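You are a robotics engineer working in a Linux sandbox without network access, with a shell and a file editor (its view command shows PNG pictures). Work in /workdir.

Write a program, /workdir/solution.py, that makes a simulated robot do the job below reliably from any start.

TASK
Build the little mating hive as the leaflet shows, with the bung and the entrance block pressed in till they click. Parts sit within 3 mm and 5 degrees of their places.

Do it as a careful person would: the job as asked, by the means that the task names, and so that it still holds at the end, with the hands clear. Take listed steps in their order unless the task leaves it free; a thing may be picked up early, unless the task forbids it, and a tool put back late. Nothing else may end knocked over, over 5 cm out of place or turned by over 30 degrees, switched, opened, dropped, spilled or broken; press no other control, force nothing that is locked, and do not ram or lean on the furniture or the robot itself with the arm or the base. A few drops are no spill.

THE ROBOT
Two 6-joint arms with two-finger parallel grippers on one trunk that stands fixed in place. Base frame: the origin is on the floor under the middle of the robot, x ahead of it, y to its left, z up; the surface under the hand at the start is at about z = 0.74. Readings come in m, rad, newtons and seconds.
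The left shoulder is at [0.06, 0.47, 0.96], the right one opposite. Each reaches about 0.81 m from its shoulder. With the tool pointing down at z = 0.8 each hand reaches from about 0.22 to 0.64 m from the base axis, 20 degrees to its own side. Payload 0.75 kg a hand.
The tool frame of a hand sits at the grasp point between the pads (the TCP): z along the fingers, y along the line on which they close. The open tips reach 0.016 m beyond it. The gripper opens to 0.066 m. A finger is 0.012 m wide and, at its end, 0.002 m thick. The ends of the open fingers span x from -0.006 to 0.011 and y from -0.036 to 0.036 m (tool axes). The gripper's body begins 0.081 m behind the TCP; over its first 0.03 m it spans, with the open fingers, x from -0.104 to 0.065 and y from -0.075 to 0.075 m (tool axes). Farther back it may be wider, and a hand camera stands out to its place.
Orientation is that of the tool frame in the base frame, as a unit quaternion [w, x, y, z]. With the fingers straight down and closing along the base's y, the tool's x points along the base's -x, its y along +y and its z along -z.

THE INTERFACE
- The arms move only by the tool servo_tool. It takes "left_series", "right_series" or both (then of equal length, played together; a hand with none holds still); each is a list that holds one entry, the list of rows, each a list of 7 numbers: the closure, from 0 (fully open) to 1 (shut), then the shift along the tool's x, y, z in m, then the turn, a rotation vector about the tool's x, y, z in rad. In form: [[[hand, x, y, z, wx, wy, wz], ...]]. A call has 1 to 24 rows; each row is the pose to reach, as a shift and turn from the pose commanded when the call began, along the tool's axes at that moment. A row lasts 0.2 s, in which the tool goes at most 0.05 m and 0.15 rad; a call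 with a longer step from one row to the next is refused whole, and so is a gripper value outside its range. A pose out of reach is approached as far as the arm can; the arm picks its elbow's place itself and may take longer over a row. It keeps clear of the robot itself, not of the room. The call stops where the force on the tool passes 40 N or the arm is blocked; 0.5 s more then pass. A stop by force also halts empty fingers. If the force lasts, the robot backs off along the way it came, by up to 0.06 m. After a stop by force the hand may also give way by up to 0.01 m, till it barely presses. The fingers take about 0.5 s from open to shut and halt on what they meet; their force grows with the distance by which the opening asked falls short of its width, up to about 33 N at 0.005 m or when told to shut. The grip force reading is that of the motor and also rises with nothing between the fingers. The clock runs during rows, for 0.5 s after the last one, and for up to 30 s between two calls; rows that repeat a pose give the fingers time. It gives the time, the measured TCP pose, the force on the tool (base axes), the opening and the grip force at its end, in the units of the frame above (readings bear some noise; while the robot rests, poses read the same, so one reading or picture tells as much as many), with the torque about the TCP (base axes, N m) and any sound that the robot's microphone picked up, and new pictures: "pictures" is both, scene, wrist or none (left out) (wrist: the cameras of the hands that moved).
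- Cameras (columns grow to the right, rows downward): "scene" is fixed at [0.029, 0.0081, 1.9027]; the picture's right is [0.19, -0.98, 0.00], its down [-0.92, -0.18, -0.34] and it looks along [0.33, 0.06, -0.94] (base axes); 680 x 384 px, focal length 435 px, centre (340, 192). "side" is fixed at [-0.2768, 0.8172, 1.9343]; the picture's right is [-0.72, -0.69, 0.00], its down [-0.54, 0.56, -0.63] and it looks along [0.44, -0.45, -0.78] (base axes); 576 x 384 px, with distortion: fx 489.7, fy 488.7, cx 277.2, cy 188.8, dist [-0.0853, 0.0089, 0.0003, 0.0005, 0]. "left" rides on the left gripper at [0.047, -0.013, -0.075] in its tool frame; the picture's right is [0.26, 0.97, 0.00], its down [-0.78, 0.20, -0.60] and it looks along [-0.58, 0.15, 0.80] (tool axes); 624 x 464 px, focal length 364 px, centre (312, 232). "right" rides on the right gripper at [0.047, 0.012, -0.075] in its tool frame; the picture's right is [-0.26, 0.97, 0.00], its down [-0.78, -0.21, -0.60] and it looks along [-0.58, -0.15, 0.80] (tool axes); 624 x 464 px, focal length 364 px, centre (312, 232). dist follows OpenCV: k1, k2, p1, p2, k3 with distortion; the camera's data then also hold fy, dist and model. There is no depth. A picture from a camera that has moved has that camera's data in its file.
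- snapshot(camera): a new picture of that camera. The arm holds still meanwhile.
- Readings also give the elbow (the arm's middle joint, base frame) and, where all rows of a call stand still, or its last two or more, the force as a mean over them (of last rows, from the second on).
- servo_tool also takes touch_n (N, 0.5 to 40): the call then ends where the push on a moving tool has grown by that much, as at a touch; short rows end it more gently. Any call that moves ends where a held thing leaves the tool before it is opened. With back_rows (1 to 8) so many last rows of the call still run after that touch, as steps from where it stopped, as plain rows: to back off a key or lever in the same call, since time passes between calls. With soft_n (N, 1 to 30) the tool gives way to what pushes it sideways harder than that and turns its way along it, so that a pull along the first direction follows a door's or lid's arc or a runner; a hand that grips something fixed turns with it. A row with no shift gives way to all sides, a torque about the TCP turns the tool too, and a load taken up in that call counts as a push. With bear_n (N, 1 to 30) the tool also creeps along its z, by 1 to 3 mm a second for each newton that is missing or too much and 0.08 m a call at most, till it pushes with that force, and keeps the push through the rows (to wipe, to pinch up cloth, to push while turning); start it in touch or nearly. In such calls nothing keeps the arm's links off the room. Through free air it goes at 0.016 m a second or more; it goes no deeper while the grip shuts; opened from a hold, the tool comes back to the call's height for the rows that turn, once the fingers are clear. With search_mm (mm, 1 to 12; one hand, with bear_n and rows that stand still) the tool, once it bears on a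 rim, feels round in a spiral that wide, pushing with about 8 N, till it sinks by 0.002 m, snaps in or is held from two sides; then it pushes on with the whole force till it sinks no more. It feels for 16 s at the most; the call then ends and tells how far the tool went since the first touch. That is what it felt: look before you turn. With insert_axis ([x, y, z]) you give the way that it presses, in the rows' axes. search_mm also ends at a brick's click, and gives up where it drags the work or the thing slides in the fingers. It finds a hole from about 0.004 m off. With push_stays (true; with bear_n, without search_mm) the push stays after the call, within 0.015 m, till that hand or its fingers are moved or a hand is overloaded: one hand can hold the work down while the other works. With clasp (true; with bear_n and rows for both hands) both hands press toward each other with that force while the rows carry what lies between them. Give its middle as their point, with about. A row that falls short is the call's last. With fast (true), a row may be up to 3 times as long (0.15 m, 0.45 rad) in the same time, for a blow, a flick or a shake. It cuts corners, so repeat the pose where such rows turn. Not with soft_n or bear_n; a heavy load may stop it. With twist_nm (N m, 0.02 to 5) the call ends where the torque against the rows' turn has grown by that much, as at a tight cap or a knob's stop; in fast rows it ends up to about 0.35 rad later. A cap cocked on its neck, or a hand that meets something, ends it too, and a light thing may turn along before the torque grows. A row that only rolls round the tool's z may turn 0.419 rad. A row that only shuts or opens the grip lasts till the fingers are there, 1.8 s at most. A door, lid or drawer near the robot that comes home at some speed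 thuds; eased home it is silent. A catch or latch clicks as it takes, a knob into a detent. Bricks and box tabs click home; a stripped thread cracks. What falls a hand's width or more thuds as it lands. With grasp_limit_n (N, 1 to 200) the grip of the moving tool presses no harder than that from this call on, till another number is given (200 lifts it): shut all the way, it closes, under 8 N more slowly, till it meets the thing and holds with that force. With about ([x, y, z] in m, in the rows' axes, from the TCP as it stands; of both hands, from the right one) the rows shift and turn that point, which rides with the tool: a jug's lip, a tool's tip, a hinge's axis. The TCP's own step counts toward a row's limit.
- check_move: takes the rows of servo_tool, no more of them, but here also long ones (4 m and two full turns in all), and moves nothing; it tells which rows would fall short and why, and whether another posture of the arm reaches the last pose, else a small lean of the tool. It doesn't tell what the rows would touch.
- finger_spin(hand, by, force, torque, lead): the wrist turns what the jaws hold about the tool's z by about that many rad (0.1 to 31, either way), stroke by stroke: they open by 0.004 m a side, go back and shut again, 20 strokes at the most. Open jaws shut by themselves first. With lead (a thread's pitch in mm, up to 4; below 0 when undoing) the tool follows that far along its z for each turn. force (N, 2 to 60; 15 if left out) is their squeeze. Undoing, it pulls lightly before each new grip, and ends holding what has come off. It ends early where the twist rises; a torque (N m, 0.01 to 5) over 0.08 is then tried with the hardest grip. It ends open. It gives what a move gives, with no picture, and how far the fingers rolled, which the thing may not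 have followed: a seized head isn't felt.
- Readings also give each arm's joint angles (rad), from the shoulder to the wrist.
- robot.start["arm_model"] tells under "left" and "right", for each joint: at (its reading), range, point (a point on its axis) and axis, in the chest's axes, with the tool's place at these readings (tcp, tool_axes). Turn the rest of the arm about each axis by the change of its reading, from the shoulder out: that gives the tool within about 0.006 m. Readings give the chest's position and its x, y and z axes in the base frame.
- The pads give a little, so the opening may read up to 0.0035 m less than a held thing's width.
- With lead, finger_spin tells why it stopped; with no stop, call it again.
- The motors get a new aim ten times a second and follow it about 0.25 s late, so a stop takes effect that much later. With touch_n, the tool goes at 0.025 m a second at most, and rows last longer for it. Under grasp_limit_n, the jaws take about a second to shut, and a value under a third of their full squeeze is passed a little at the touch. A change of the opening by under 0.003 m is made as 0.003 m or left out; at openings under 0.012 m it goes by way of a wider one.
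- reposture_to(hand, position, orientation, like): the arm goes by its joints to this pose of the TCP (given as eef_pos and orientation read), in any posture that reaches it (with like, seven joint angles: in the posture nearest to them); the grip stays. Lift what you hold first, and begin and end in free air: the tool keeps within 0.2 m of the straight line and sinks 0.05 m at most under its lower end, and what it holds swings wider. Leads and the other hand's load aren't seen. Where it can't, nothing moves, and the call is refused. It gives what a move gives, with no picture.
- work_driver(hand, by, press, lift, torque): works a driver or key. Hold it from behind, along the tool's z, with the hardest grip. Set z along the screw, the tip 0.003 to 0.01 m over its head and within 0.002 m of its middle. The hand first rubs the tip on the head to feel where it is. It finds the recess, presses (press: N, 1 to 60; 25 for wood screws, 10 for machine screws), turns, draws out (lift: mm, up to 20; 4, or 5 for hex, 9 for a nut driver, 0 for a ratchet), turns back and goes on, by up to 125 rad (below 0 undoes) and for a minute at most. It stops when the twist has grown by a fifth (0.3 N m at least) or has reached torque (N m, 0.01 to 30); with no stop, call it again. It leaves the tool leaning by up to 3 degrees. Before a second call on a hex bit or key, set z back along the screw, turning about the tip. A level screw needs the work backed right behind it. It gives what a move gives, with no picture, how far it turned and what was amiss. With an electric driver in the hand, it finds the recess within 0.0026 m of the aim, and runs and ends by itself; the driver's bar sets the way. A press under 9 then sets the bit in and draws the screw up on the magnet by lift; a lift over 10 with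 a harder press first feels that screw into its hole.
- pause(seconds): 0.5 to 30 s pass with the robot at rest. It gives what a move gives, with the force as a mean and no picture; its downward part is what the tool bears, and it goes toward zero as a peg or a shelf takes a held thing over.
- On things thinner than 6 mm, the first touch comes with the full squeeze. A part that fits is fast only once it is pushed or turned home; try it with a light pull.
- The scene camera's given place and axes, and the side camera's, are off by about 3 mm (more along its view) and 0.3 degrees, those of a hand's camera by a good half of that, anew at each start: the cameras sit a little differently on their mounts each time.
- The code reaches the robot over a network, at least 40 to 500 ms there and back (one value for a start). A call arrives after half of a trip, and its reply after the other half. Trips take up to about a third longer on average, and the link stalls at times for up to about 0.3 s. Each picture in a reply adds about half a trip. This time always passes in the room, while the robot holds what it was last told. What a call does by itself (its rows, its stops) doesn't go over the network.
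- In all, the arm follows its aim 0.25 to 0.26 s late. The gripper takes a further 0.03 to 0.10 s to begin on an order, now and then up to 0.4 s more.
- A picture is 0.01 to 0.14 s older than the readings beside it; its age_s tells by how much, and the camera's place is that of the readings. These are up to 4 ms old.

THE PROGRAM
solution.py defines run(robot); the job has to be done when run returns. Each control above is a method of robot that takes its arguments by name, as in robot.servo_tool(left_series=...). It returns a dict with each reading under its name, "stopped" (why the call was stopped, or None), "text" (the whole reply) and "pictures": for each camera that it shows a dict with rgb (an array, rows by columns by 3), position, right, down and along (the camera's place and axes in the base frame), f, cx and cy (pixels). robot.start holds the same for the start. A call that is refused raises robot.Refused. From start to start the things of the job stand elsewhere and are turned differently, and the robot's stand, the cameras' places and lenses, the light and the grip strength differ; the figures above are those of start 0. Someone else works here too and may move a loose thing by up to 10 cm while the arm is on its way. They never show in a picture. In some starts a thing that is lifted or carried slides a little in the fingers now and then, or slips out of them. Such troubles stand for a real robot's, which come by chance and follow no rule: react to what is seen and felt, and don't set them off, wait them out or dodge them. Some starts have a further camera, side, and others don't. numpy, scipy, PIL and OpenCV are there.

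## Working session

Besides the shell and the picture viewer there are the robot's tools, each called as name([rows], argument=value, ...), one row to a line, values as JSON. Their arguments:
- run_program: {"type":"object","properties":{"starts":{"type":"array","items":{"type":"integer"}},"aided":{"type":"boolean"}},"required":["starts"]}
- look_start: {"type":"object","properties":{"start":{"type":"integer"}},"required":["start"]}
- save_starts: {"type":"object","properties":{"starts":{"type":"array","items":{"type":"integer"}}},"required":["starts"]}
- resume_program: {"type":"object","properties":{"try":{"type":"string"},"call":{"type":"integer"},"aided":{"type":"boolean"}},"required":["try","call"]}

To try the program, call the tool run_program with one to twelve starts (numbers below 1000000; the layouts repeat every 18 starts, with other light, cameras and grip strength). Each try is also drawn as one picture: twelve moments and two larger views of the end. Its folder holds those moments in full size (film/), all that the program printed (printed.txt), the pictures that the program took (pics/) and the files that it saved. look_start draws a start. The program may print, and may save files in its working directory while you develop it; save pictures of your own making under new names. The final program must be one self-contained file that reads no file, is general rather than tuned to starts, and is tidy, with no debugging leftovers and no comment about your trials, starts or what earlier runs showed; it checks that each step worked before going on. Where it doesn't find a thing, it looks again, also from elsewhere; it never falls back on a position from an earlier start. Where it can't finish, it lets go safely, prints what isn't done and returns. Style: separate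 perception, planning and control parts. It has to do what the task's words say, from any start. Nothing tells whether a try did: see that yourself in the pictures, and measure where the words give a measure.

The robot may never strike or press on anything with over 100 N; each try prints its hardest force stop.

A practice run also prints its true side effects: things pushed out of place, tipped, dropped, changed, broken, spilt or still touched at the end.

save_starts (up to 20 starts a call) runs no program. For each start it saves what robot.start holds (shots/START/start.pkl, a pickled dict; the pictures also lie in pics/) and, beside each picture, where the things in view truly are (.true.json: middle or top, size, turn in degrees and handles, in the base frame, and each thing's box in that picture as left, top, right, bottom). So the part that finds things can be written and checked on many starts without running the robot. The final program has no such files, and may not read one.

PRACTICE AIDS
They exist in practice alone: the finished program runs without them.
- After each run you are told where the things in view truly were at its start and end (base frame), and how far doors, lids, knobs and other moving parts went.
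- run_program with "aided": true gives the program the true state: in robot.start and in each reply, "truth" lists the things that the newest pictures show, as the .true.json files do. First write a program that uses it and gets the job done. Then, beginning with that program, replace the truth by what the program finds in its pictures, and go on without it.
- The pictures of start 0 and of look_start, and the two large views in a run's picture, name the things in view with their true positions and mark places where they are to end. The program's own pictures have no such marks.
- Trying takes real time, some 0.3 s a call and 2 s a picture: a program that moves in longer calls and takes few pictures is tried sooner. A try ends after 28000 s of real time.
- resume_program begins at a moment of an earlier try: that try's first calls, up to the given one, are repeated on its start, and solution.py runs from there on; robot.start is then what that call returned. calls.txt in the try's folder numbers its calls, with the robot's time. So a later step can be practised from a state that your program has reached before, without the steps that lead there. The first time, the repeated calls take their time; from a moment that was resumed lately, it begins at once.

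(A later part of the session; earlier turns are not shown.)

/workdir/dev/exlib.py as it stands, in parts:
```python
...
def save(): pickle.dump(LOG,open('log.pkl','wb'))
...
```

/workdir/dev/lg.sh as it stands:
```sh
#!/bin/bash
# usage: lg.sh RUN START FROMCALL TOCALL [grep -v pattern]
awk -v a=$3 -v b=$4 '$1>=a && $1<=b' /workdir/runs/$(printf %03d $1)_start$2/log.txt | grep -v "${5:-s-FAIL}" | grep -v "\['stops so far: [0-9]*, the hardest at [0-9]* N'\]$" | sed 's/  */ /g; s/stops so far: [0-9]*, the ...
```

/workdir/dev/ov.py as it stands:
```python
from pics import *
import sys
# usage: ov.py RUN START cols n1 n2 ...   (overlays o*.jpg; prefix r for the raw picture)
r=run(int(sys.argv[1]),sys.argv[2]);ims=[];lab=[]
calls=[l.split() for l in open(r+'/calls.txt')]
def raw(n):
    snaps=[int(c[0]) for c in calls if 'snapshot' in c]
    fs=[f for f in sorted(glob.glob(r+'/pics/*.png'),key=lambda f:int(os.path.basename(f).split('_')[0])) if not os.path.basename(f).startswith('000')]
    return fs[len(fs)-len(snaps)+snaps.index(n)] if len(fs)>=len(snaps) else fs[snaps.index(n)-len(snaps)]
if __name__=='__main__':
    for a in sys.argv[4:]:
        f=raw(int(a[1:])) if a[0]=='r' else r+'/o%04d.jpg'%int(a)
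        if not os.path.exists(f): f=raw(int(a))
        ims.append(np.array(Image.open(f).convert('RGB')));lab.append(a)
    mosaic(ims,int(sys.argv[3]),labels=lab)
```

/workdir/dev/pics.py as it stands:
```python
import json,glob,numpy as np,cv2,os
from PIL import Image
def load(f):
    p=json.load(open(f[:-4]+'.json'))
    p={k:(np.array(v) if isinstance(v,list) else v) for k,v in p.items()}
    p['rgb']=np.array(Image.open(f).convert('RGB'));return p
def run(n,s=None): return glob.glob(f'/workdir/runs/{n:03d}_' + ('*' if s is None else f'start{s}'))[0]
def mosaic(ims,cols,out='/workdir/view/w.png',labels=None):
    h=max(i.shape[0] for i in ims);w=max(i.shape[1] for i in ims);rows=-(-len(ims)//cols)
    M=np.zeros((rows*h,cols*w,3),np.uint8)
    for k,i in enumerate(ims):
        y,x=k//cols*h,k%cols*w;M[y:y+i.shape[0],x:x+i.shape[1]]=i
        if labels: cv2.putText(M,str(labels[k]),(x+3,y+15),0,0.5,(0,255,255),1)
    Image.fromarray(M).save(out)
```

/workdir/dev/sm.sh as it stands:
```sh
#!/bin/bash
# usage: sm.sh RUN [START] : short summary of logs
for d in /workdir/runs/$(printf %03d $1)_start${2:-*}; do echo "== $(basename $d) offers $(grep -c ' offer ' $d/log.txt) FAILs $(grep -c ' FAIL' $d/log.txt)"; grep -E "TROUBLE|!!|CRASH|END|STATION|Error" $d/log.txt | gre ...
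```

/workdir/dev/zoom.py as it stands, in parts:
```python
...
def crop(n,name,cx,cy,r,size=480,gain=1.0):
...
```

run_program(starts=[45,46,47,48,50,51,52,53,54,55,56,57])

```text
start 45: the program ran to its end; ended at 1232 s after 871 calls; force stops 0; side effects: none; picture: runs/030_start45/film.png
truly, at the start (base frame, m): hive floor middle [0.581, 0.036, 0.81], turned -159.0 degrees; blue back wall middle [0.621, 0.327, 0.798], turned -88.0 degrees; white end wall middle [0.511, 0.392, 0.798], turned -88.0 degrees; white end wall middle [0.516, 0.256, 0.798], turned -88.0 degrees; yellow front wall middle [0.574, 0.326, 0.798], turned -88.0 degrees; green feeder middle [0.357, 0.025, 0.788], turned 5.0 degrees; white queen excluder middle [0.358, -0.438, 0.801], turned -88.0 degrees; small comb frame middle [0.35, -0.25, 0.805], turned -88.0 degrees; small comb frame middle [0.352, -0.297, 0.805], turned -88.0 degrees; small comb frame middle [0.354, -0.344, 0.805], turned -88.0 degrees; small comb frame middle [0.356, -0.391, 0.805], turned -88.0 degrees; crown board middle [0.392, 0.39, 0.751], turned 100.0 degrees; red hive roof middle [0.592, -0.291, 0.763], turned 48.0 degrees; red entrance block middle [0.444, 0.215, 0.748], turned -93.0 degrees; feed hole bung middle [0.386, 0.131, 0.751], turned -163.0 degrees; comb holder middle [0.354, -0.344, 0.788], turned -88.0 degrees
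truly, at the end (base frame, m): hive floor middle [0.396, 0.136, 0.81], turned 179.0 degrees; blue back wall middle [0.395, 0.065, 0.806], turned 179.0 degrees; white end wall middle [0.502, 0.119, 0.806], turned -91.0 degrees; white end wall middle [0.29, 0.123, 0.806], turned -91.0 degrees; yellow front wall middle [0.397, 0.176, 0.806], turned 179.0 degrees; green feeder middle [0.318, 0.122, 0.804], turned -1.0 degrees; white queen excluder middle [0.35, 0.121, 0.805], turned 179.0 degrees; small comb frame middle [0.376, 0.12, 0.809], turned -1.0 degrees; small comb frame middle [0.409, 0.12, 0.809], turned 179.0 degrees; small comb frame middle [0.441, 0.12, 0.809], turned 179.0 degrees; small comb frame middle [0.474, 0.119, 0.809], turned 179.0 degrees; crown board middle [0.395, 0.122, 0.867], turned 179.0 degrees; red hive roof middle [0.397, 0.121, 0.885], turned 179.0 degrees; red entrance block middle [0.397, 0.188, 0.764], turned 179.0 degrees; feed hole bung middle [0.317, 0.123, 0.868], turned -132.0 degrees; comb holder middle [0.354, -0.344, 0.788], turned -88.0 degrees
The hive is built.

start 46: the program ran to its end; ended at 1329 s after 944 calls; force stops 0; side effects: none; picture: runs/030_start46/film.png
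truly, at the start (base frame, m): hive floor middle [0.534, 0.01, 0.81], turned -114.0 degrees; blue back wall middle [0.589, 0.34, 0.798], turned -79.0 degrees; white end wall middle [0.469, 0.385, 0.798], turned -79.0 degrees; white end wall middle [0.496, 0.252, 0.798], turned -79.0 degrees; yellow front wall middle [0.542, 0.33, 0.798], turned -79.0 degrees; green feeder middle [0.257, -0.049, 0.788], turned -6.0 degrees; white queen excluder middle [0.332, -0.392, 0.801], turned -90.0 degrees; small comb frame middle [0.333, -0.204, 0.805], turned -90.0 degrees; small comb frame middle [0.333, -0.251, 0.805], turned -90.0 degrees; small comb frame middle [0.333, -0.298, 0.805], turned -90.0 degrees; small comb frame middle [0.332, -0.345, 0.805], turned -90.0 degrees; crown board middle [0.328, 0.355, 0.751], turned -76.0 degrees; red hive roof middle [0.547, -0.323, 0.763], turned 104.0 degrees; red entrance block middle [0.282, 0.139, 0.748], turned -62.0 degrees; feed hole bung middle [0.358, -0.102, 0.751], turned 42.0 degrees; comb holder middle [0.333, -0.298, 0.788], turned -90.0 degrees
truly, at the end (base frame, m): hive floor middle [0.339, 0.111, 0.81], turned -179.0 degrees; blue back wall middle [0.341, 0.041, 0.806], turned -179.0 degrees; white end wall middle [0.446, 0.098, 0.806], turned -89.0 degrees; white end wall middle [0.233, 0.095, 0.806], turned -89.0 degrees; yellow front wall middle [0.338, 0.152, 0.806], turned -179.0 degrees; green feeder middle [0.263, 0.096, 0.804], turned -179.0 degrees; white queen excluder middle [0.292, 0.095, 0.805], turned -179.0 degrees; small comb frame middle [0.318, 0.097, 0.809], turned 1.0 degrees; small comb frame middle [0.352, 0.096, 0.809], turned 1.0 degrees; small comb frame middle [0.384, 0.097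, 0.809], turned 1.0 degrees; small comb frame middle [0.418, 0.097, 0.809], turned -179.0 degrees; crown board middle [0.339, 0.097, 0.867], turned -179.0 degrees; red hive roof middle [0.34, 0.096, 0.885], turned -179.0 degrees; red entrance block middle [0.338, 0.166, 0.764], turned -179.0 degrees; feed hole bung middle [0.261, 0.096, 0.868], turned 4.0 degrees
The hive is built.

start 47: the program ran to its end; ended at 649 s after 260 calls; force stops 0; side effects: none; picture: runs/030_start47/film.png
truly, at the start (base frame, m): hive floor middle [0.497, 0.069, 0.81], turned 80.0 degrees; blue back wall middle [0.552, 0.459, 0.798], turned -85.0 degrees; white end wall middle [0.439, 0.518, 0.798], turned -85.0 degrees; white end wall middle [0.451, 0.382, 0.798], turned -85.0 degrees; yellow front wall middle [0.505, 0.455, 0.798], turned -85.0 degrees; green feeder middle [0.299, 0.055, 0.788], turned 73.0 degrees; white queen excluder middle [0.289, -0.354, 0.801], turned -96.0 degrees; small comb frame middle [0.31, -0.167, 0.805], turned -96.0 degrees; small comb frame middle [0.305, -0.214, 0.805], turned -96.0 degrees; small comb frame middle [0.3, -0.26, 0.805], turned -96.0 degrees; small comb frame middle [0.294, -0.307, 0.805], turned -96.0 degrees; crown board middle [0.317, 0.404, 0.751], turned -87.0 degrees; red hive roof middle [0.492, -0.301, 0.763], turned 84.0 degrees; red entrance block middle [0.276, 0.223, 0.748], turned -91.0 degrees; feed hole bung middle [0.296, 0.161, 0.751], turned 16.0 degrees; comb holder middle [0.3, -0.26, 0.788], turned -96.0 degrees
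truly, at the end (base frame, m): hive floor middle [0.333, 0.165, 0.81], turned 177.0 degrees; blue back wall middle [0.536, 0.459, 0.804], turned -85.0 degrees; white end wall middle [0.439, 0.518, 0.798], turned -85.0 degrees; white end wall middle [0.451, 0.382, 0.798], turned -85.0 degrees; yellow front wall middle [0.505, 0.455, 0.798], turned -85.0 degrees; green feeder middle [0.42, 0.636, 0.788], turned -90.0 degrees; white queen excluder middle [0.289, -0.354, 0.801], turned -96.0 degrees; small comb frame middle [0.31, -0.167, 0.805], turned -96.0 degrees; small comb frame middle [0.305, -0.214, 0.805], turned -96.0 degrees; small comb frame middle [0.3, -0.26, 0.805], turned -96.0 degrees; small comb frame middle [0.294, -0.307, 0.805], turned -96.0 degrees; crown board middle [0.317, 0.404, 0.751], turned -87.0 degrees; red hive roof middle [0.492, -0.301, 0.763], turned 84.0 degrees; red entrance block middle [0.298, 0.592, 0.748], turned 29.0 degrees; feed hole bung middle [0.276, -0.028, 0.751], turned -14.0 degrees
the back wall has slipped from the fingers.
the back wall cannot be reached.
the back wall cannot be reached.
the back wall cannot be reached.
the back wall cannot be reached.
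the back wall cannot be reached.
Stopping: it has been tried often enough.
Not done: back wall, left wall, right wall, front wall, block, feeder, excluder, frame 1, frame 2, frame 3, frame 4, crown, bung, roof.

start 48: the program ran to its end; ended at 1370 s after 894 calls; force stops 0; side effects: none; picture: runs/030_start48/film.png
truly, at the start (base frame, m): hive floor middle [0.487, 0.097, 0.81], turned -76.0 degrees; blue back wall middle [0.491, 0.47, 0.798], turned -89.0 degrees; white end wall middle [0.382, 0.536, 0.798], turned -89.0 degrees; white end wall middle [0.384, 0.4, 0.798], turned -89.0 degrees; yellow front wall middle [0.443, 0.469, 0.798], turned -89.0 degrees; green feeder middle [0.25, -0.048, 0.788], turned -12.0 degrees; white queen excluder middle [0.255, -0.327, 0.801], turned -91.0 degrees; small comb frame middle [0.259, -0.139, 0.805], turned -91.0 degrees; small comb frame middle [0.258, -0.186, 0.805], turned -91.0 degrees; small comb frame middle [0.257, -0.233, 0.805], turned -91.0 degrees; small comb frame middle [0.256, -0.28, 0.805], turned -91.0 degrees; crown board middle [0.265, 0.419, 0.751], turned -80.0 degrees; red hive roof middle [0.471, -0.211, 0.763], turned -86.0 degrees; red entrance block middle [0.319, 0.246, 0.748], turned -88.0 degrees; feed hole bung middle [0.313, 0.1, 0.751], turned -97.0 degrees; comb holder middle [0.257, -0.233, 0.788], turned -91.0 degrees
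truly, at the end (base frame, m): hive floor middle [0.343, 0.143, 0.81], turned -177.0 degrees; blue back wall middle [0.347, 0.073, 0.806], turned -177.0 degrees; white end wall middle [0.45, 0.135, 0.806], turned -87.0 degrees; white end wall middle [0.237, 0.123, 0.806], turned -87.0 degrees; yellow front wall middle [0.34, 0.184, 0.806], turned -177.0 degrees; white queen excluder middle [0.297, 0.125, 0.805], turned -177.0 degrees; small comb frame middle [0.323, 0.127, 0.809], turned -177.0 degrees; small comb frame middle [0.356, 0.128, 0.809], turned 4.0 degrees; small comb frame middle [0.389, 0.13, 0.809], turned 4.0 degrees; small comb frame middle [0.422, 0.132, 0.809], turned 4.0 degrees; crown board middle [0.344, 0.129, 0.867], turned -177.0 degrees; red hive roof middle [0.342, 0.129, 0.885], turned -177.0 degrees; red entrance block middle [0.34, 0.196, 0.764], turned -177.0 degrees; feed hole bung middle [0.266, 0.124, 0.867], turned -34.0 degrees; board holder middle [0.439, 0.469, 0.751], turned -89.0 degrees
The hive is built.

start 50: the program ran to its end; ended at 1563 s after 869 calls; force stops 0; side effects: none; picture: runs/030_start50/film.png
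truly, at the start (base frame, m): hive floor middle [0.502, 0.212, 0.81], turned 2.0 degrees; blue back wall middle [0.58, 0.465, 0.798], turned -97.0 degrees; white end wall middle [0.481, 0.545, 0.798], turned -97.0 degrees; white end wall middle [0.465, 0.41, 0.798], turned -97.0 degrees; yellow front wall middle [0.533, 0.471, 0.798], turned -97.0 degrees; green feeder middle [0.294, 0.115, 0.788], turned 178.0 degrees; white queen excluder middle [0.331, -0.288, 0.801], turned -81.0 degrees; small comb frame middle [0.303, -0.102, 0.805], turned -81.0 degrees; small comb frame middle [0.31, -0.149, 0.805], turned -81.0 degrees; small comb frame middle [0.317, -0.195, 0.805], turned -81.0 degrees; small comb frame middle [0.324, -0.242, 0.805], turned -81.0 degrees; crown board middle [0.341, 0.479, 0.751], turned -94.0 degrees; red hive roof middle [0.543, -0.175, 0.763], turned -114.0 degrees; red entrance block middle [0.335, 0.232, 0.748], turned -104.0 degrees; feed hole bung middle [0.287, 0.32, 0.751], turned -15.0 degrees; comb holder middle [0.317, -0.195, 0.788], turned -81.0 degrees
truly, at the end (base frame, m): hive floor middle [0.375, 0.202, 0.81], turned -160.0 degrees; blue back wall middle [0.399, 0.136, 0.806], turned -160.0 degrees; white end wall middle [0.48, 0.225, 0.806], turned -70.0 degrees; white end wall middle [0.279, 0.152, 0.806], turned -70.0 degrees; yellow front wall middle [0.361, 0.24, 0.806], turned -160.0 degrees; green feeder middle [0.308, 0.162, 0.804], turned 20.0 degrees; white queen excluder middle [0.335, 0.172, 0.806], turned -160.0 degrees; small comb frame middle [0.361, 0.181, 0.809], turned -160.0 degrees; small comb frame middle [0.391, 0.193, 0.809], turned -160.0 degrees; small comb frame middle [0.423, 0.204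, 0.809], turned 20.0 degrees; small comb frame middle [0.453, 0.215, 0.809], turned 19.0 degrees; crown board middle [0.38, 0.189, 0.867], turned -160.0 degrees; red hive roof middle [0.381, 0.189, 0.885], turned -160.0 degrees; red entrance block middle [0.357, 0.253, 0.764], turned -160.0 degrees; feed hole bung middle [0.307, 0.162, 0.868], turned 141.0 degrees
The hive is built.

start 51: the program ran to its end; ended at 1334 s after 959 calls; force stops 0; side effects: none; picture: runs/030_start51/film.png
truly, at the start (base frame, m): hive floor middle [0.513, 0.021, 0.81], turned -33.0 degrees; blue back wall middle [0.552, 0.325, 0.798], turned -102.0 degrees; white end wall middle [0.461, 0.414, 0.798], turned -102.0 degrees; white end wall middle [0.432, 0.281, 0.798], turned -102.0 degrees; yellow front wall middle [0.505, 0.335, 0.798], turned -102.0 degrees; green feeder middle [0.293, -0.132, 0.788], turned -19.0 degrees; white queen excluder middle [0.341, -0.443, 0.801], turned -77.0 degrees; small comb frame middle [0.297, -0.26, 0.805], turned -77.0 degrees; small comb frame middle [0.308, -0.306, 0.805], turned -77.0 degrees; small comb frame middle [0.319, -0.351, 0.805], turned -77.0 degrees; small comb frame middle [0.33, -0.397, 0.805], turned -77.0 degrees; crown board middle [0.315, 0.333, 0.751], turned -85.0 degrees; red hive roof middle [0.615, -0.307, 0.763], turned -82.0 degrees; red entrance block middle [0.293, 0.154, 0.748], turned -71.0 degrees; feed hole bung middle [0.283, 0.053, 0.751], turned 174.0 degrees; comb holder middle [0.319, -0.351, 0.788], turned -77.0 degrees
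truly, at the end (base frame, m): hive floor middle [0.353, 0.115, 0.81], turned -166.0 degrees; blue back wall middle [0.369, 0.046, 0.806], turned -166.0 degrees; white end wall middle [0.461, 0.126, 0.806], turned -76.0 degrees; white end wall middle [0.253, 0.076, 0.806], turned -76.0 degrees; yellow front wall middle [0.343, 0.154, 0.806], turned -166.0 degrees; green feeder middle [0.281, 0.081, 0.804], turned 14.0 degrees; white queen excluder middle [0.311, 0.088, 0.805], turned -166.0 degrees; small comb frame middle [0.336, 0.095, 0.809], turned -166.0 degrees; small comb frame middle [0.368, 0.103, 0.809], turned -166.0 degrees; small comb frame middle [0.4, 0.11, 0.809], turned -166.0 degrees; small comb frame middle [0.431, 0.119, 0.809], turned -166.0 degrees; crown board middle [0.356, 0.101, 0.867], turned -166.0 degrees; red hive roof middle [0.356, 0.101, 0.885], turned 14.0 degrees; red entrance block middle [0.34, 0.166, 0.764], turned -166.0 degrees; feed hole bung middle [0.28, 0.082, 0.867], turned -67.0 degrees; comb holder middle [0.319, -0.351, 0.788], turned -77.0 degrees
The hive is built.

start 52: the program ran to its end; ended at 1275 s after 909 calls; force stops 0; side effects: none; picture: runs/030_start52/film.png
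truly, at the start (base frame, m): hive floor middle [0.524, 0.05, 0.81], turned -172.0 degrees; blue back wall middle [0.635, 0.332, 0.798], turned -90.0 degrees; white end wall middle [0.527, 0.4, 0.798], turned -90.0 degrees; white end wall middle [0.527, 0.264, 0.798], turned -90.0 degrees; yellow front wall middle [0.587, 0.332, 0.798], turned -90.0 degrees; green feeder middle [0.349, -0.155, 0.788], turned -92.0 degrees; white queen excluder middle [0.322, -0.416, 0.801], turned -81.0 degrees; small comb frame middle [0.294, -0.23, 0.805], turned -81.0 degrees; small comb frame middle [0.301, -0.276, 0.805], turned -81.0 degrees; small comb frame middle [0.308, -0.323, 0.805], turned -81.0 degrees; small comb frame middle [0.315, -0.369, 0.805], turned -81.0 degrees; crown board middle [0.368, 0.327, 0.751], turned -66.0 degrees; red hive roof middle [0.567, -0.334, 0.763], turned 14.0 degrees; red entrance block middle [0.303, 0.114, 0.748], turned -98.0 degrees; feed hole bung middle [0.348, 0.009, 0.751], turned -104.0 degrees; comb holder middle [0.308, -0.323, 0.788], turned -81.0 degrees
truly, at the end (base frame, m): hive floor middle [0.353, 0.189, 0.81], turned 175.0 degrees; blue back wall middle [0.346, 0.119, 0.806], turned 175.0 degrees; white end wall middle [0.458, 0.166, 0.806], turned -95.0 degrees; white end wall middle [0.245, 0.183, 0.806], turned -95.0 degrees; yellow front wall middle [0.356, 0.229, 0.806], turned 175.0 degrees; green feeder middle [0.275, 0.18, 0.804], turned 175.0 degrees; white queen excluder middle [0.304, 0.178, 0.805], turned 175.0 degrees; small comb frame middle [0.331, 0.175, 0.809], turned 175.0 degrees; small comb frame middle [0.364, 0.173, 0.809], turned 175.0 degrees; small comb frame middle [0.396, 0.17,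 0.809], turned 175.0 degrees; small comb frame middle [0.429, 0.168, 0.809], turned 175.0 degrees; crown board middle [0.352, 0.175, 0.867], turned 175.0 degrees; red hive roof middle [0.351, 0.174, 0.885], turned 175.0 degrees; red entrance block middle [0.357, 0.241, 0.764], turned 175.0 degrees; feed hole bung middle [0.274, 0.181, 0.868], turned -145.0 degrees; comb holder middle [0.305, -0.321, 0.788], turned -81.0 degrees
The hive is built.

start 53: the program ran to its end; ended at 1898 s after 1083 calls; force stops 1, the hardest at 40 N; side effects: none; picture: runs/030_start53/film.png
truly, at the start (base frame, m): hive floor middle [0.482, 0.053, 0.81], turned 77.0 degrees; blue back wall middle [0.609, 0.364, 0.798], turned -78.0 degrees; white end wall middle [0.489, 0.408, 0.798], turned -78.0 degrees; white end wall middle [0.517, 0.275, 0.798], turned -78.0 degrees; yellow front wall middle [0.562, 0.354, 0.798], turned -78.0 degrees; green feeder middle [0.298, -0.11, 0.788], turned -26.0 degrees; white queen excluder middle [0.297, -0.391, 0.801], turned -89.0 degrees; small comb frame middle [0.293, -0.203, 0.805], turned -89.0 degrees; small comb frame middle [0.294, -0.25, 0.805], turned -89.0 degrees; small comb frame middle [0.295, -0.297, 0.805], turned -89.0 degrees; small comb frame middle [0.296, -0.344, 0.805], turned -89.0 degrees; crown board middle [0.329, 0.439, 0.751], turned -70.0 degrees; red hive roof middle [0.522, -0.398, 0.763], turned 104.0 degrees; red entrance block middle [0.325, 0.206, 0.748], turned -99.0 degrees; feed hole bung middle [0.29, 0.073, 0.751], turned 150.0 degrees; comb holder middle [0.295, -0.297, 0.788], turned -89.0 degrees
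truly, at the end (base frame, m): hive floor middle [0.342, 0.174, 0.81], turned 180.0 degrees; blue back wall middle [0.342, 0.103, 0.806], turned 180.0 degrees; white end wall middle [0.448, 0.158, 0.806], turned -90.0 degrees; white end wall middle [0.235, 0.16, 0.806], turned -90.0 degrees; yellow front wall middle [0.342, 0.214, 0.806], turned 180.0 degrees; green feeder middle [0.264, 0.16, 0.804], turned 0.0 degrees; white queen excluder middle [0.294, 0.159, 0.805], turned 180.0 degrees; small comb frame middle [0.32, 0.159, 0.809], turned 180.0 degrees; small comb frame middle [0.354, 0.158, 0.809], turned 180.0 degrees; small comb frame middle [0.387, 0.159, 0.809], turned 180.0 degrees; small comb frame middle [0.419, 0.158, 0.809], turned 180.0 degrees; crown board middle [0.342, 0.16, 0.867], turned 180.0 degrees; red hive roof middle [0.342, 0.158, 0.885], turned 180.0 degrees; red entrance block middle [0.342, 0.226, 0.764], turned 180.0 degrees; feed hole bung middle [0.264, 0.16, 0.868], turned -82.0 degrees; comb holder middle [0.299, -0.291, 0.788], turned -89.0 degrees
no clear way for the arm.
the frame 1 has moved.
the frame 1 has moved.
the frame 3 has moved.
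the bung is not in its place.
The hive is built.

start 54: the program ran to its end; ended at 1390 s after 916 calls; force stops 0; side effects: none; picture: runs/030_start54/film.png
truly, at the start (base frame, m): hive floor middle [0.555, 0.15, 0.81], turned -141.0 degrees; blue back wall middle [0.607, 0.489, 0.798], turned -89.0 degrees; white end wall middle [0.497, 0.554, 0.798], turned -89.0 degrees; white end wall middle [0.501, 0.418, 0.798], turned -89.0 degrees; yellow front wall middle [0.559, 0.488, 0.798], turned -89.0 degrees; green feeder middle [0.326, 0.023, 0.788], turned 17.0 degrees; white queen excluder middle [0.35, -0.269, 0.801], turned -86.0 degrees; small comb frame middle [0.336, -0.081, 0.805], turned -86.0 degrees; small comb frame middle [0.339, -0.128, 0.805], turned -86.0 degrees; small comb frame middle [0.343, -0.175, 0.805], turned -86.0 degrees; small comb frame middle [0.346, -0.222, 0.805], turned -86.0 degrees; crown board middle [0.376, 0.511, 0.751], turned 82.0 degrees; red hive roof middle [0.628, -0.236, 0.763], turned -98.0 degrees; red entrance block middle [0.299, 0.298, 0.748], turned -77.0 degrees; feed hole bung middle [0.347, 0.189, 0.751], turned -40.0 degrees; comb holder middle [0.343, -0.175, 0.788], turned -86.0 degrees
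truly, at the end (base frame, m): hive floor middle [0.379, 0.202, 0.81], turned -178.0 degrees; blue back wall middle [0.382, 0.131, 0.806], turned -178.0 degrees; white end wall middle [0.487, 0.191, 0.806], turned -87.0 degrees; white end wall middle [0.274, 0.183, 0.806], turned -88.0 degrees; yellow front wall middle [0.377, 0.242, 0.806], turned -178.0 degrees; green feeder middle [0.302, 0.184, 0.804], turned 2.0 degrees; white queen excluder middle [0.333, 0.184, 0.805], turned -177.0 degrees; small comb frame middle [0.358, 0.187, 0.809], turned -178.0 degrees; small comb frame middle [0.392, 0.188, 0.809], turned -177.0 degrees; small comb frame middle [0.424, 0.188, 0.809], turned 3.0 degrees; small comb frame middle [0.458, 0.19, 0.809], turned 2.0 degrees; crown board middle [0.38, 0.187, 0.867], turned -178.0 degrees; red hive roof middle [0.379, 0.188, 0.885], turned 2.0 degrees; red entrance block middle [0.377, 0.254, 0.764], turned -178.0 degrees; feed hole bung middle [0.302, 0.185, 0.867], turned 23.0 degrees
The hive is built.

start 55: the program ran to its end; ended at 1631 s after 965 calls; force stops 2, the hardest at 52 N; side effects: none; picture: runs/030_start55/film.png
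truly, at the start (base frame, m): hive floor middle [0.479, 0.13, 0.81], turned -115.0 degrees; blue back wall middle [0.591, 0.481, 0.798], turned -84.0 degrees; white end wall middle [0.476, 0.537, 0.798], turned -84.0 degrees; white end wall middle [0.491, 0.402, 0.798], turned -84.0 degrees; yellow front wall middle [0.543, 0.476, 0.798], turned -84.0 degrees; green feeder middle [0.29, 0.137, 0.788], turned -25.0 degrees; white queen excluder middle [0.252, -0.309, 0.801], turned -96.0 degrees; small comb frame middle [0.272, -0.122, 0.805], turned -96.0 degrees; small comb frame middle [0.267, -0.169, 0.805], turned -96.0 degrees; small comb frame middle [0.262, -0.216, 0.805], turned -96.0 degrees; small comb frame middle [0.257, -0.262, 0.805], turned -96.0 degrees; crown board middle [0.306, 0.462, 0.751], turned -74.0 degrees; red hive roof middle [0.494, -0.193, 0.763], turned 177.0 degrees; red entrance block middle [0.219, 0.242, 0.748], turned -69.0 degrees; feed hole bung middle [0.296, 0.255, 0.751], turned 28.0 degrees; comb holder middle [0.262, -0.216, 0.788], turned -96.0 degrees
truly, at the end (base frame, m): hive floor middle [0.399, 0.182, 0.81], turned -158.0 degrees; blue back wall middle [0.425, 0.116, 0.806], turned -158.0 degrees; white end wall middle [0.503, 0.208, 0.806], turned -68.0 degrees; white end wall middle [0.306, 0.127, 0.806], turned -68.0 degrees; yellow front wall middle [0.383, 0.219, 0.806], turned -158.0 degrees; green feeder middle [0.333, 0.139, 0.804], turned -158.0 degrees; white queen excluder middle [0.36, 0.149, 0.805], turned -158.0 degrees; small comb frame middle [0.385, 0.159, 0.809], turned 22.0 degrees; small comb frame middle [0.415, 0.172, 0.809], turned -158.0 degrees; small comb frame middle [0.446, 0.184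, 0.809], turned 22.0 degrees; small comb frame middle [0.477, 0.196, 0.809], turned 22.0 degrees; crown board middle [0.404, 0.169, 0.867], turned -158.0 degrees; red hive roof middle [0.405, 0.167, 0.885], turned 22.0 degrees; red entrance block middle [0.378, 0.23, 0.764], turned -158.0 degrees; feed hole bung middle [0.332, 0.139, 0.868], turned 35.0 degrees
no clear way for the arm.
stopped in row 1 (right hand): the force on the tool passed its limit at 52 N (the readings are from after the stop); the commanded pose is now the measured one.
stopped in row 1 (right hand): the force on the tool passed its limit at 46 N (the readings are from after the stop); the commanded pose is now the measured one.
The hive is built.

start 56: the program ran to its end; ended at 1441 s after 837 calls; force stops 0; side effects: none; picture: runs/030_start56/film.png
truly, at the start (base frame, m): hive floor middle [0.571, 0.095, 0.81], turned -100.0 degrees; blue back wall middle [0.621, 0.446, 0.798], turned -83.0 degrees; white end wall middle [0.505, 0.5, 0.798], turned -83.0 degrees; white end wall middle [0.523, 0.365, 0.798], turned -83.0 degrees; yellow front wall middle [0.573, 0.44, 0.798], turned -83.0 degrees; green feeder middle [0.357, 0.05, 0.788], turned 7.0 degrees; white queen excluder middle [0.346, -0.271, 0.801], turned -94.0 degrees; small comb frame middle [0.358, -0.083, 0.805], turned -94.0 degrees; small comb frame middle [0.355, -0.13, 0.805], turned -94.0 degrees; small comb frame middle [0.352, -0.177, 0.805], turned -94.0 degrees; small comb frame middle [0.349, -0.224, 0.805], turned -94.0 degrees; crown board middle [0.389, 0.488, 0.751], turned -89.0 degrees; red hive roof middle [0.594, -0.253, 0.763], turned 76.0 degrees; red entrance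 block middle [0.416, 0.308, 0.748], turned -90.0 degrees; feed hole bung middle [0.512, 0.272, 0.751], turned -98.0 degrees; comb holder middle [0.352, -0.177, 0.788], turned -94.0 degrees
truly, at the end (base frame, m): hive floor middle [0.397, 0.2, 0.81], turned -163.0 degrees; blue back wall middle [0.418, 0.132, 0.806], turned -163.0 degrees; white end wall middle [0.504, 0.216, 0.806], turned -73.0 degrees; white end wall middle [0.3, 0.154, 0.807], turned -163.0 degrees; yellow front wall middle [0.385, 0.238, 0.806], turned -163.0 degrees; green feeder middle [0.328, 0.162, 0.804], turned 17.0 degrees; white queen excluder middle [0.357, 0.171, 0.805], turned 17.0 degrees; small comb frame middle [0.381, 0.179, 0.809], turned -163.0 degrees; small comb frame middle [0.414, 0.188, 0.809], turned 17.0 degrees; small comb frame middle [0.444, 0.198, 0.809], turned 17.0 degrees; small comb frame middle [0.476, 0.208, 0.809], turned 17.0 degrees; crown board middle [0.402, 0.185, 0.868], turned -163.0 degrees; red hive roof middle [0.401, 0.185, 0.885], turned 17.0 degrees; red entrance block middle [0.382, 0.249, 0.764], turned -163.0 degrees; feed hole bung middle [0.327, 0.163, 0.869], turned -20.0 degrees
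no clear way for the arm.
The hive is built.

start 57: the program ran to its end; ended at 1444 s after 870 calls; force stops 0; side effects: none; picture: runs/030_start57/film.png
truly, at the start (base frame, m): hive floor middle [0.539, 0.174, 0.81], turned -94.0 degrees; blue back wall middle [0.667, 0.486, 0.798], turned -95.0 degrees; white end wall middle [0.566, 0.563, 0.798], turned -95.0 degrees; white end wall middle [0.553, 0.428, 0.798], turned -95.0 degrees; yellow front wall middle [0.619, 0.49, 0.798], turned -95.0 degrees; green feeder middle [0.359, 0.157, 0.788], turned 62.0 degrees; white queen excluder middle [0.376, -0.232, 0.801], turned -96.0 degrees; small comb frame middle [0.396, -0.046, 0.805], turned -96.0 degrees; small comb frame middle [0.391, -0.092, 0.805], turned -96.0 degrees; small comb frame middle [0.386, -0.139, 0.805], turned -96.0 degrees; small comb frame middle [0.381, -0.186, 0.805], turned -96.0 degrees; crown board middle [0.381, 0.481, 0.751], turned -109.0 degrees; red hive roof middle [0.603, -0.111, 0.763], turned 92.0 degrees; red entrance block middle [0.301, 0.237, 0.748], turned -78.0 degrees; feed hole bung middle [0.385, 0.296, 0.751], turned 75.0 degrees; comb holder middle [0.386, -0.139, 0.788], turned -96.0 degrees
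truly, at the end (base frame, m): hive floor middle [0.406, 0.227, 0.81], turned -177.0 degrees; blue back wall middle [0.409, 0.156, 0.806], turned -177.0 degrees; white end wall middle [0.513, 0.218, 0.806], turned 93.0 degrees; white end wall middle [0.3, 0.207, 0.806], turned -87.0 degrees; yellow front wall middle [0.403, 0.267, 0.806], turned -177.0 degrees; green feeder middle [0.328, 0.208, 0.804], turned 3.0 degrees; white queen excluder middle [0.359, 0.21, 0.805], turned -177.0 degrees; small comb frame middle [0.385, 0.212, 0.809], turned -177.0 degrees; small comb frame middle [0.418, 0.213, 0.809], turned -177.0 degrees; small comb frame middle [0.451, 0.214, 0.809], turned 3.0 degrees; small comb frame middle [0.484, 0.216, 0.809], turned 4.0 degrees; crown board middle [0.406, 0.212, 0.867], turned -177.0 degrees; red hive roof middle [0.407, 0.212, 0.885], turned -177.0 degrees; red entrance block middle [0.403, 0.279, 0.764], turned -177.0 degrees; feed hole bung middle [0.328, 0.208, 0.868], turned 159.0 degrees
a move has fallen short.
The hive is built.
```

```bash
cd /workdir; N=20 W=150 dev/sm.sh 30 | grep -v "STATION" | cut -c1-170 | grep -v "END cpu.*\[\]"
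```

```text
== 030_start45 offers 23 FAILs 2
== 030_start46 offers 26 FAILs 0
403 591s !! ['heard: pop']
== 030_start47 offers 0 FAILs 2
177 405s TROUBLE in pick the back wall has slipped from the fingers
188 434s TROUBLE in build the back wall cannot be reached
208 491s TROUBLE in build the back wall cannot be reached
214 508s TROUBLE in build the back wall cannot be reached
234 566s TROUBLE in build the back wall cannot be reached
240 583s TROUBLE in build the back wall cannot be reached
260 648s END cpu 86 ['back wall', 'left wall', 'right wall', 'front wall', 'block', 'feeder', 'excluder', 'frame 1', 'frame 2', 'frame 3', 'frame 4',
== 030_start48 offers 23 FAILs 0
== 030_start50 offers 21 FAILs 2
308 622s !! ['heard: pop']
== 030_start51 offers 27 FAILs 1
== 030_start52 offers 26 FAILs 0
== 030_start53 offers 30 FAILs 0
397 730s TROUBLE in build no clear way for the arm
400 736s !! ['stopped in row 9 (left hand): the force on the tool passed its limit at 40 N (the readings are from after the stop) (hand on the other
557 982s TROUBLE in pass_on the frame 1 has moved
568 1010s TROUBLE in pass_on the frame 1 has moved
767 1331s TROUBLE in pass_on the frame 3 has moved
1000 1717s TROUBLE in build the bung is not in its place
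== 030_start54 offers 23 FAILs 2
== 030_start55 offers 27 FAILs 4
326 584s TROUBLE in build no clear way for the arm
485 813s !! ['stopped in row 1 (right hand): the force on the tool passed its limit at 52 N (the readings are from after the stop); the commanded p
485 813s TROUBLE in pick stopped in row 1 (right hand): the force on the tool passed its limit at 52 N (the readings are from after the stop); the 
503 849s !! ['stopped in row 1 (right hand): the force on the tool passed its limit at 46 N (the readings are from after the stop); the commanded p
503 849s TROUBLE in pick stopped in row 1 (right hand): the force on the tool passed its limit at 46 N (the readings are from after the stop); the 
== 030_start56 offers 21 FAILs 3
79 176s TROUBLE in set_down no clear way for the arm
== 030_start57 offers 21 FAILs 2
316 584s !! ["right hand out of reach, approached as far as the arm can: row 2 (row 2: the arm would meet the robot's body; short by 0.011 m and 0.
316 584s TROUBLE in sight a move has fallen short
```

```bash
cd /workdir; a=$(grep -n "build right wall" runs/030_start56/log.txt | head -1 | cut -d: -f2 | cut -d' ' -f1); b=$(grep "build front wall" runs/030_start56/log.txt | head -1 | cut -d' ' -f1); dev/lg.sh 30 56 $a $b | cut -c1-130
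```

```text
199 fit left wall [198, 199] 0.96 chi 4/21 le1.00x48 fl0.94x224 ba0.98x130 | 0.97x164 0.95x238 
199 DONE left wall [-0. -0.1 -0.1] misfit 0.06 hive 402 186 -163
199 CHECKPOINT right wall
199 build right wall
200 glance feeder 0.55 ~4/-4, bung 0.55 ~4/-60, roof 0.78 ~0/-180
200 sight right wall left
204 FAIL right wall [204] 0.84 chi 4/14 ri0.41x51 ra0.96x177 fr0.97x48 
204 fit rack [204] 0.85 chi 3/14 ra0.96x177 ri0.43x51 fr1.00x48 
204 FAIL right wall [204] 0.84 chi 2/14 ri0.42x51 ra0.96x176 fr0.94x47 
204 fit rack [204] 0.96 chi 0/4 ra0.96x176 
204 FAIL right wall [204] 0.42 chi 1/5 ri0.42x51 
204 fit front wall [204] 0.94 chi 0/5 fr0.94x47 
204 s-fit right wall [204] 0.80 chi 19/6 ri0.80x70 =12
204 s-fit right wall [204] 0.93 chi 11/6 ri0.93x47 =16
204 s-fit right wall [204] 0.93 chi 2/6 ri0.93x47 =18
204 s-fit right wall [204] 0.93 chi 6/6 ri0.93x47 =17
204 s-fit right wall [204] 0.92 chi 26/6 ri0.92x47 =15
204 fit rack [204] 0.95 chi 0/14 ra0.96x192 ri0.91x47 fr0.94x47 
204 fit right wall [204] 0.95 chi 0/14 ri0.91x47 ra0.96x192 fr0.94x47 
204 pick left right wall
206 fit right wall [206] 0.96 chi 6/11 ri1.00x56 ra0.98x101 fr0.88x43 
209 close err [ 0.7 0. -0.4 -1.7 0.2 -3.2] lean 0 pad [ 0. 0. 80.] q [ 28 60 143 0 112 -114] width 8.0
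212 fit right wall [212] 1.00 chi 1/4 ri1.00x36 
216 fit floor [215, 216] 0.92 chi 12/19 fl0.91x455 ba0.96x151 le0.95x32 | 0.95x263 0.90x375 
216 fit right wall [215, 216] 0.97 chi 5/7 ri0.97x83 | 1.00x36 0.94x47 
216 held moved [ 1.6 -0.1 0.3 2.9 -25.6 10. ] w 8.0
216 offset [ 2.2 1.1 159.5 7.3 -35.7 -14.8]
216 offer 0.124 0.008
219 fit floor [218, 219] 0.92 chi 9/19 fl0.89x424 ba0.97x144 le0.93x28 | 0.95x226 0.89x370 
219 fit right wall [218, 219] 0.94 chi 1/7 ri0.94x83 | 1.00x36 0.91x47 
219 offset [ -1.8 0.9 130.1 5.7 1.2 0.2]
228 fit floor [227, 228] 0.92 chi 4/18 fl0.91x370 ba0.96x145 le0.91x25 | 0.94x190 0.91x350 
228 fit right wall [227, 228] 0.95 chi 0/6 ri0.95x76 | 1.00x36 0.91x40 
228 offset [ 0.6 0.1 115.8 -1.9 -5.6 -0.7]
231 fit floor [230, 231] 0.91 chi 1/15 fl0.88x338 ba0.96x137 le0.93x24 | 0.94x166 0.89x333 
231 fit right wall [230, 231] 0.94 chi 0/6 ri0.94x71 | 1.00x35 0.90x36 
231 offset [ 1. -0. 104.3 -1. -2.2 -1.4]
232 release
237 fit right wall [236, 237] 0.91 chi 10/22 ri1.00x65 fl0.89x350 ba0.99x72 le0.87x20 | 0.96x139 0.89x368 
237 DONE right wall [-0.1 0.1 0.9] misfit 0.39 hive 402 185 -164
237 CHECKPOINT front wall
237 build front wall
```

```bash
cd /workdir/dev; ./lg.sh 30 56 160 199 | grep -v " fit floor" | cut -c1-130; python ov.py 30 56 2 r204 204 206 r212
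```

```text
161 fit back wall [160, 161] 0.91 chi 4/17 ba0.96x141 fl0.89x376 | 0.95x178 0.88x339 
161 DONE back wall [ 0.2 -0.1 0.3] misfit 0.14 hive 402 185 -164
161 CHECKPOINT left wall
161 build left wall
162 glance rack 0.59 ~0/-1, block 0.73 ~1/-0, feeder 0.54 ~4/2, crown 0.44 @443 548 83, bung 0.62 ~2/-113, roof 0.79 ~0/0
162 sight left wall left
166 fit left wall [166] 0.91 chi 2/17 le0.94x45 ra0.95x138 ri0.64x29 fr1.00x31 
166 pick left left wall
168 fit left wall [168] 0.90 chi 18/19 le0.98x58 ra0.98x171 ri0.51x46 fr0.98x54 
171 close err [-0.3 -0.8 -1. 2.4 2. -0.2] lean 16 pad [ 0. 0. 80.] q [ -19 49 166 32 103 -180] width 8.0
174 fit left wall [174] 1.00 chi 0/6 le1.00x41 
179 fit left wall [178, 179] 0.98 chi 2/8 le0.98x84 | 1.00x42 0.95x42 
179 held moved [ 0.2 -0.2 -1.2 0.1 4.2 -0.4] w 8.0
179 offset [ -0.1 3.2 157.7 1. -1.7 4.2]
179 offer 0.124 0.008
182 fit left wall [181, 182] 0.94 chi 2/8 le0.94x87 | 0.99x42 0.89x45 
182 offset [ -0.9 -2.4 130.5 -6.9 1. 1. ]
190 fit left wall [189, 190] 0.97 chi 0/8 le0.97x79 | 1.00x40 0.94x39 
190 offset [ -0. -0.5 118. 2. -0.7 0.8]
193 fit left wall [192, 193] 0.97 chi 0/7 le0.97x75 | 1.00x40 0.94x35 
193 offset [ -0.5 -0.6 106. 5.4 -1.6 0.6]
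194 release
199 fit left wall [198, 199] 0.96 chi 4/21 le1.00x48 fl0.94x224 ba0.98x130 | 0.97x164 0.95x238 
199 DONE left wall [-0. -0.1 -0.1] misfit 0.06 hive 402 186 -163
199 CHECKPOINT right wall
199 build right wall
```

View /workdir/view/w.png

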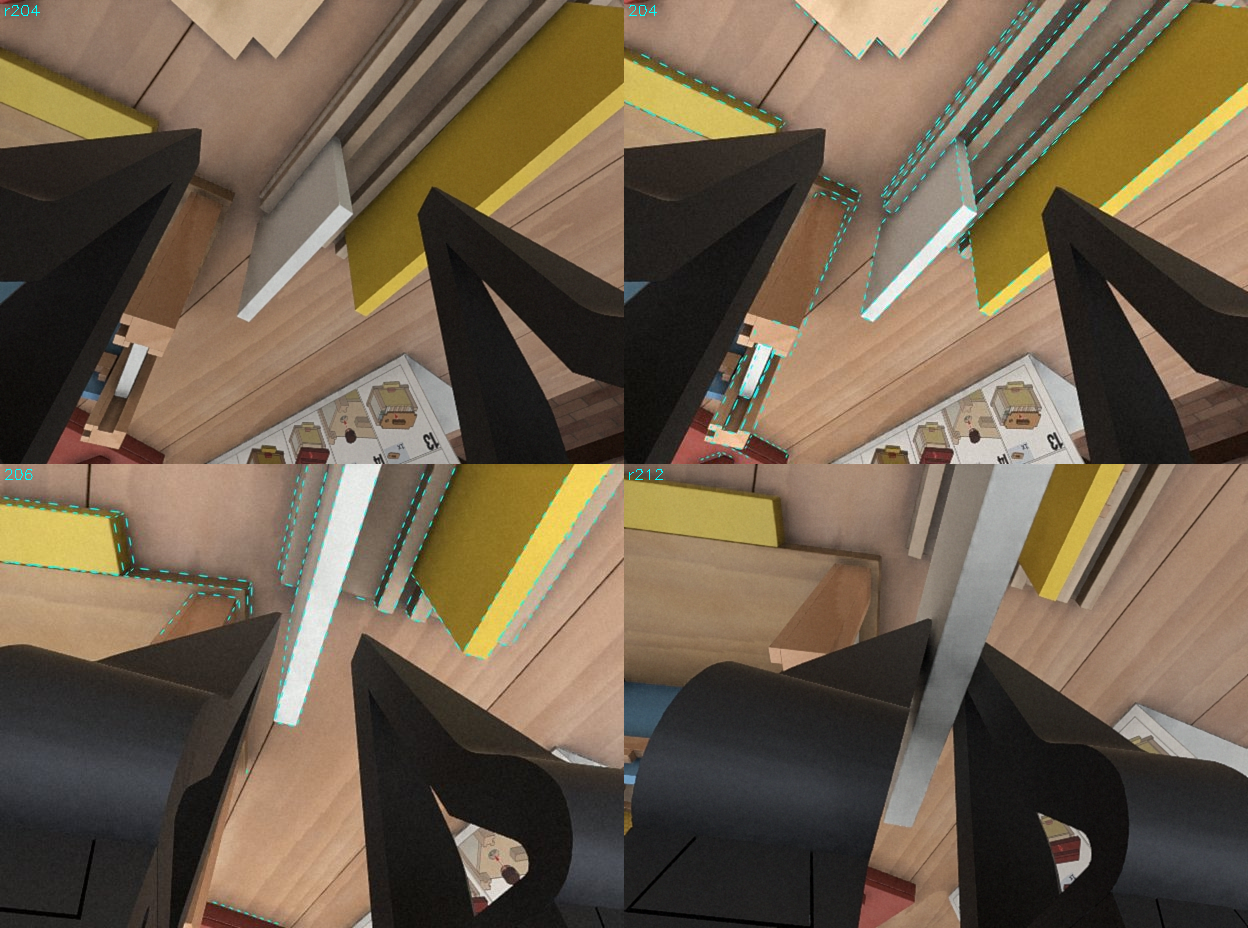

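```bash
cd /workdir/dev; ./lg.sh 30 56 0 135 | grep -E "ri[01]|drag|park|pick|set_down|TROUBLE|recover|!!|close" | cut -c1-140; ls ../runs/030_start56/pics | grep scene | head -12 | tr '\n' ' '
```

```text
22 park_part feeder
24 pick left feeder
31 close err [ 1. -0.1 0.6 1.3 0.8 1.7] lean 0 pad [ 0. 0. 84.] q [ 95 69 128 0 117 -206] width 5.3
34 set_down left feeder
44 park_part block
46 pick left block
53 close err [-1.7 -0. -1.8 2.9 -4.1 3. ] lean 0 pad [ 0. -9. 9.] q [ 43 51 194 0 69 44] width 46.9
56 set_down left block
64 park_part bung
66 pick left bung
76 close err [-0. -0.9 -0.1 1.1 5. -2.5] lean 0 pad [ 0. 0. 13.5] q [ 40 74 145 1 95 146] width 30.4
79 set_down left bung
79 TROUBLE in set_down no clear way for the arm
79 CHECKPOINT recover
79 recover
85 set_down left bung
93 drag
109 drag
125 fit back wall [125] 0.93 chi 17/24 ba0.96x123 ra0.98x117 le0.98x43 ri0.46x27 fr1.00x72 
125 pick left back wall
132 close err [-0.2 0.8 2.5 -4. -1.4 -1.1] lean 0 pad [ 4. -4. 77.] q [ 4 89 92 0 135 175] width 16.4
000_scene.json 000_scene.png 007_scene.json 007_scene.png 030_scene.json 030_scene.png 058_scene.json 058_scene.png 082_scene.json 082_scene.png 116_scene.json 116_scene.png 
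```

```bash
cd /workdir/dev; python - <<'E'
from PIL import Image
import glob
r='/workdir/runs/030_start56/pics/'
fs=sorted(glob.glob(r+'*_scene.png'))[:8]
W=Image.new('RGB',(4*330,2*330))
for i,f in enumerate(fs):
    W.paste(Image.open(f).convert('RGB').crop((150,60,260,170)).resize((330,330),Image.BICUBIC),(i%4*330,i//4*330))
W.save('/workdir/view/w.png');print([f[-13:] for f in fs])
E
grep -c . ../runs/030_start56/calls.txt; grep -n "snapshot" ../runs/030_start56/calls.txt | grep scene | head -8
```

```text
['000_scene.png', '007_scene.png', '030_scene.png', '058_scene.png', '082_scene.png', '116_scene.png', '134_scene.png', '148_scene.png']
837
```

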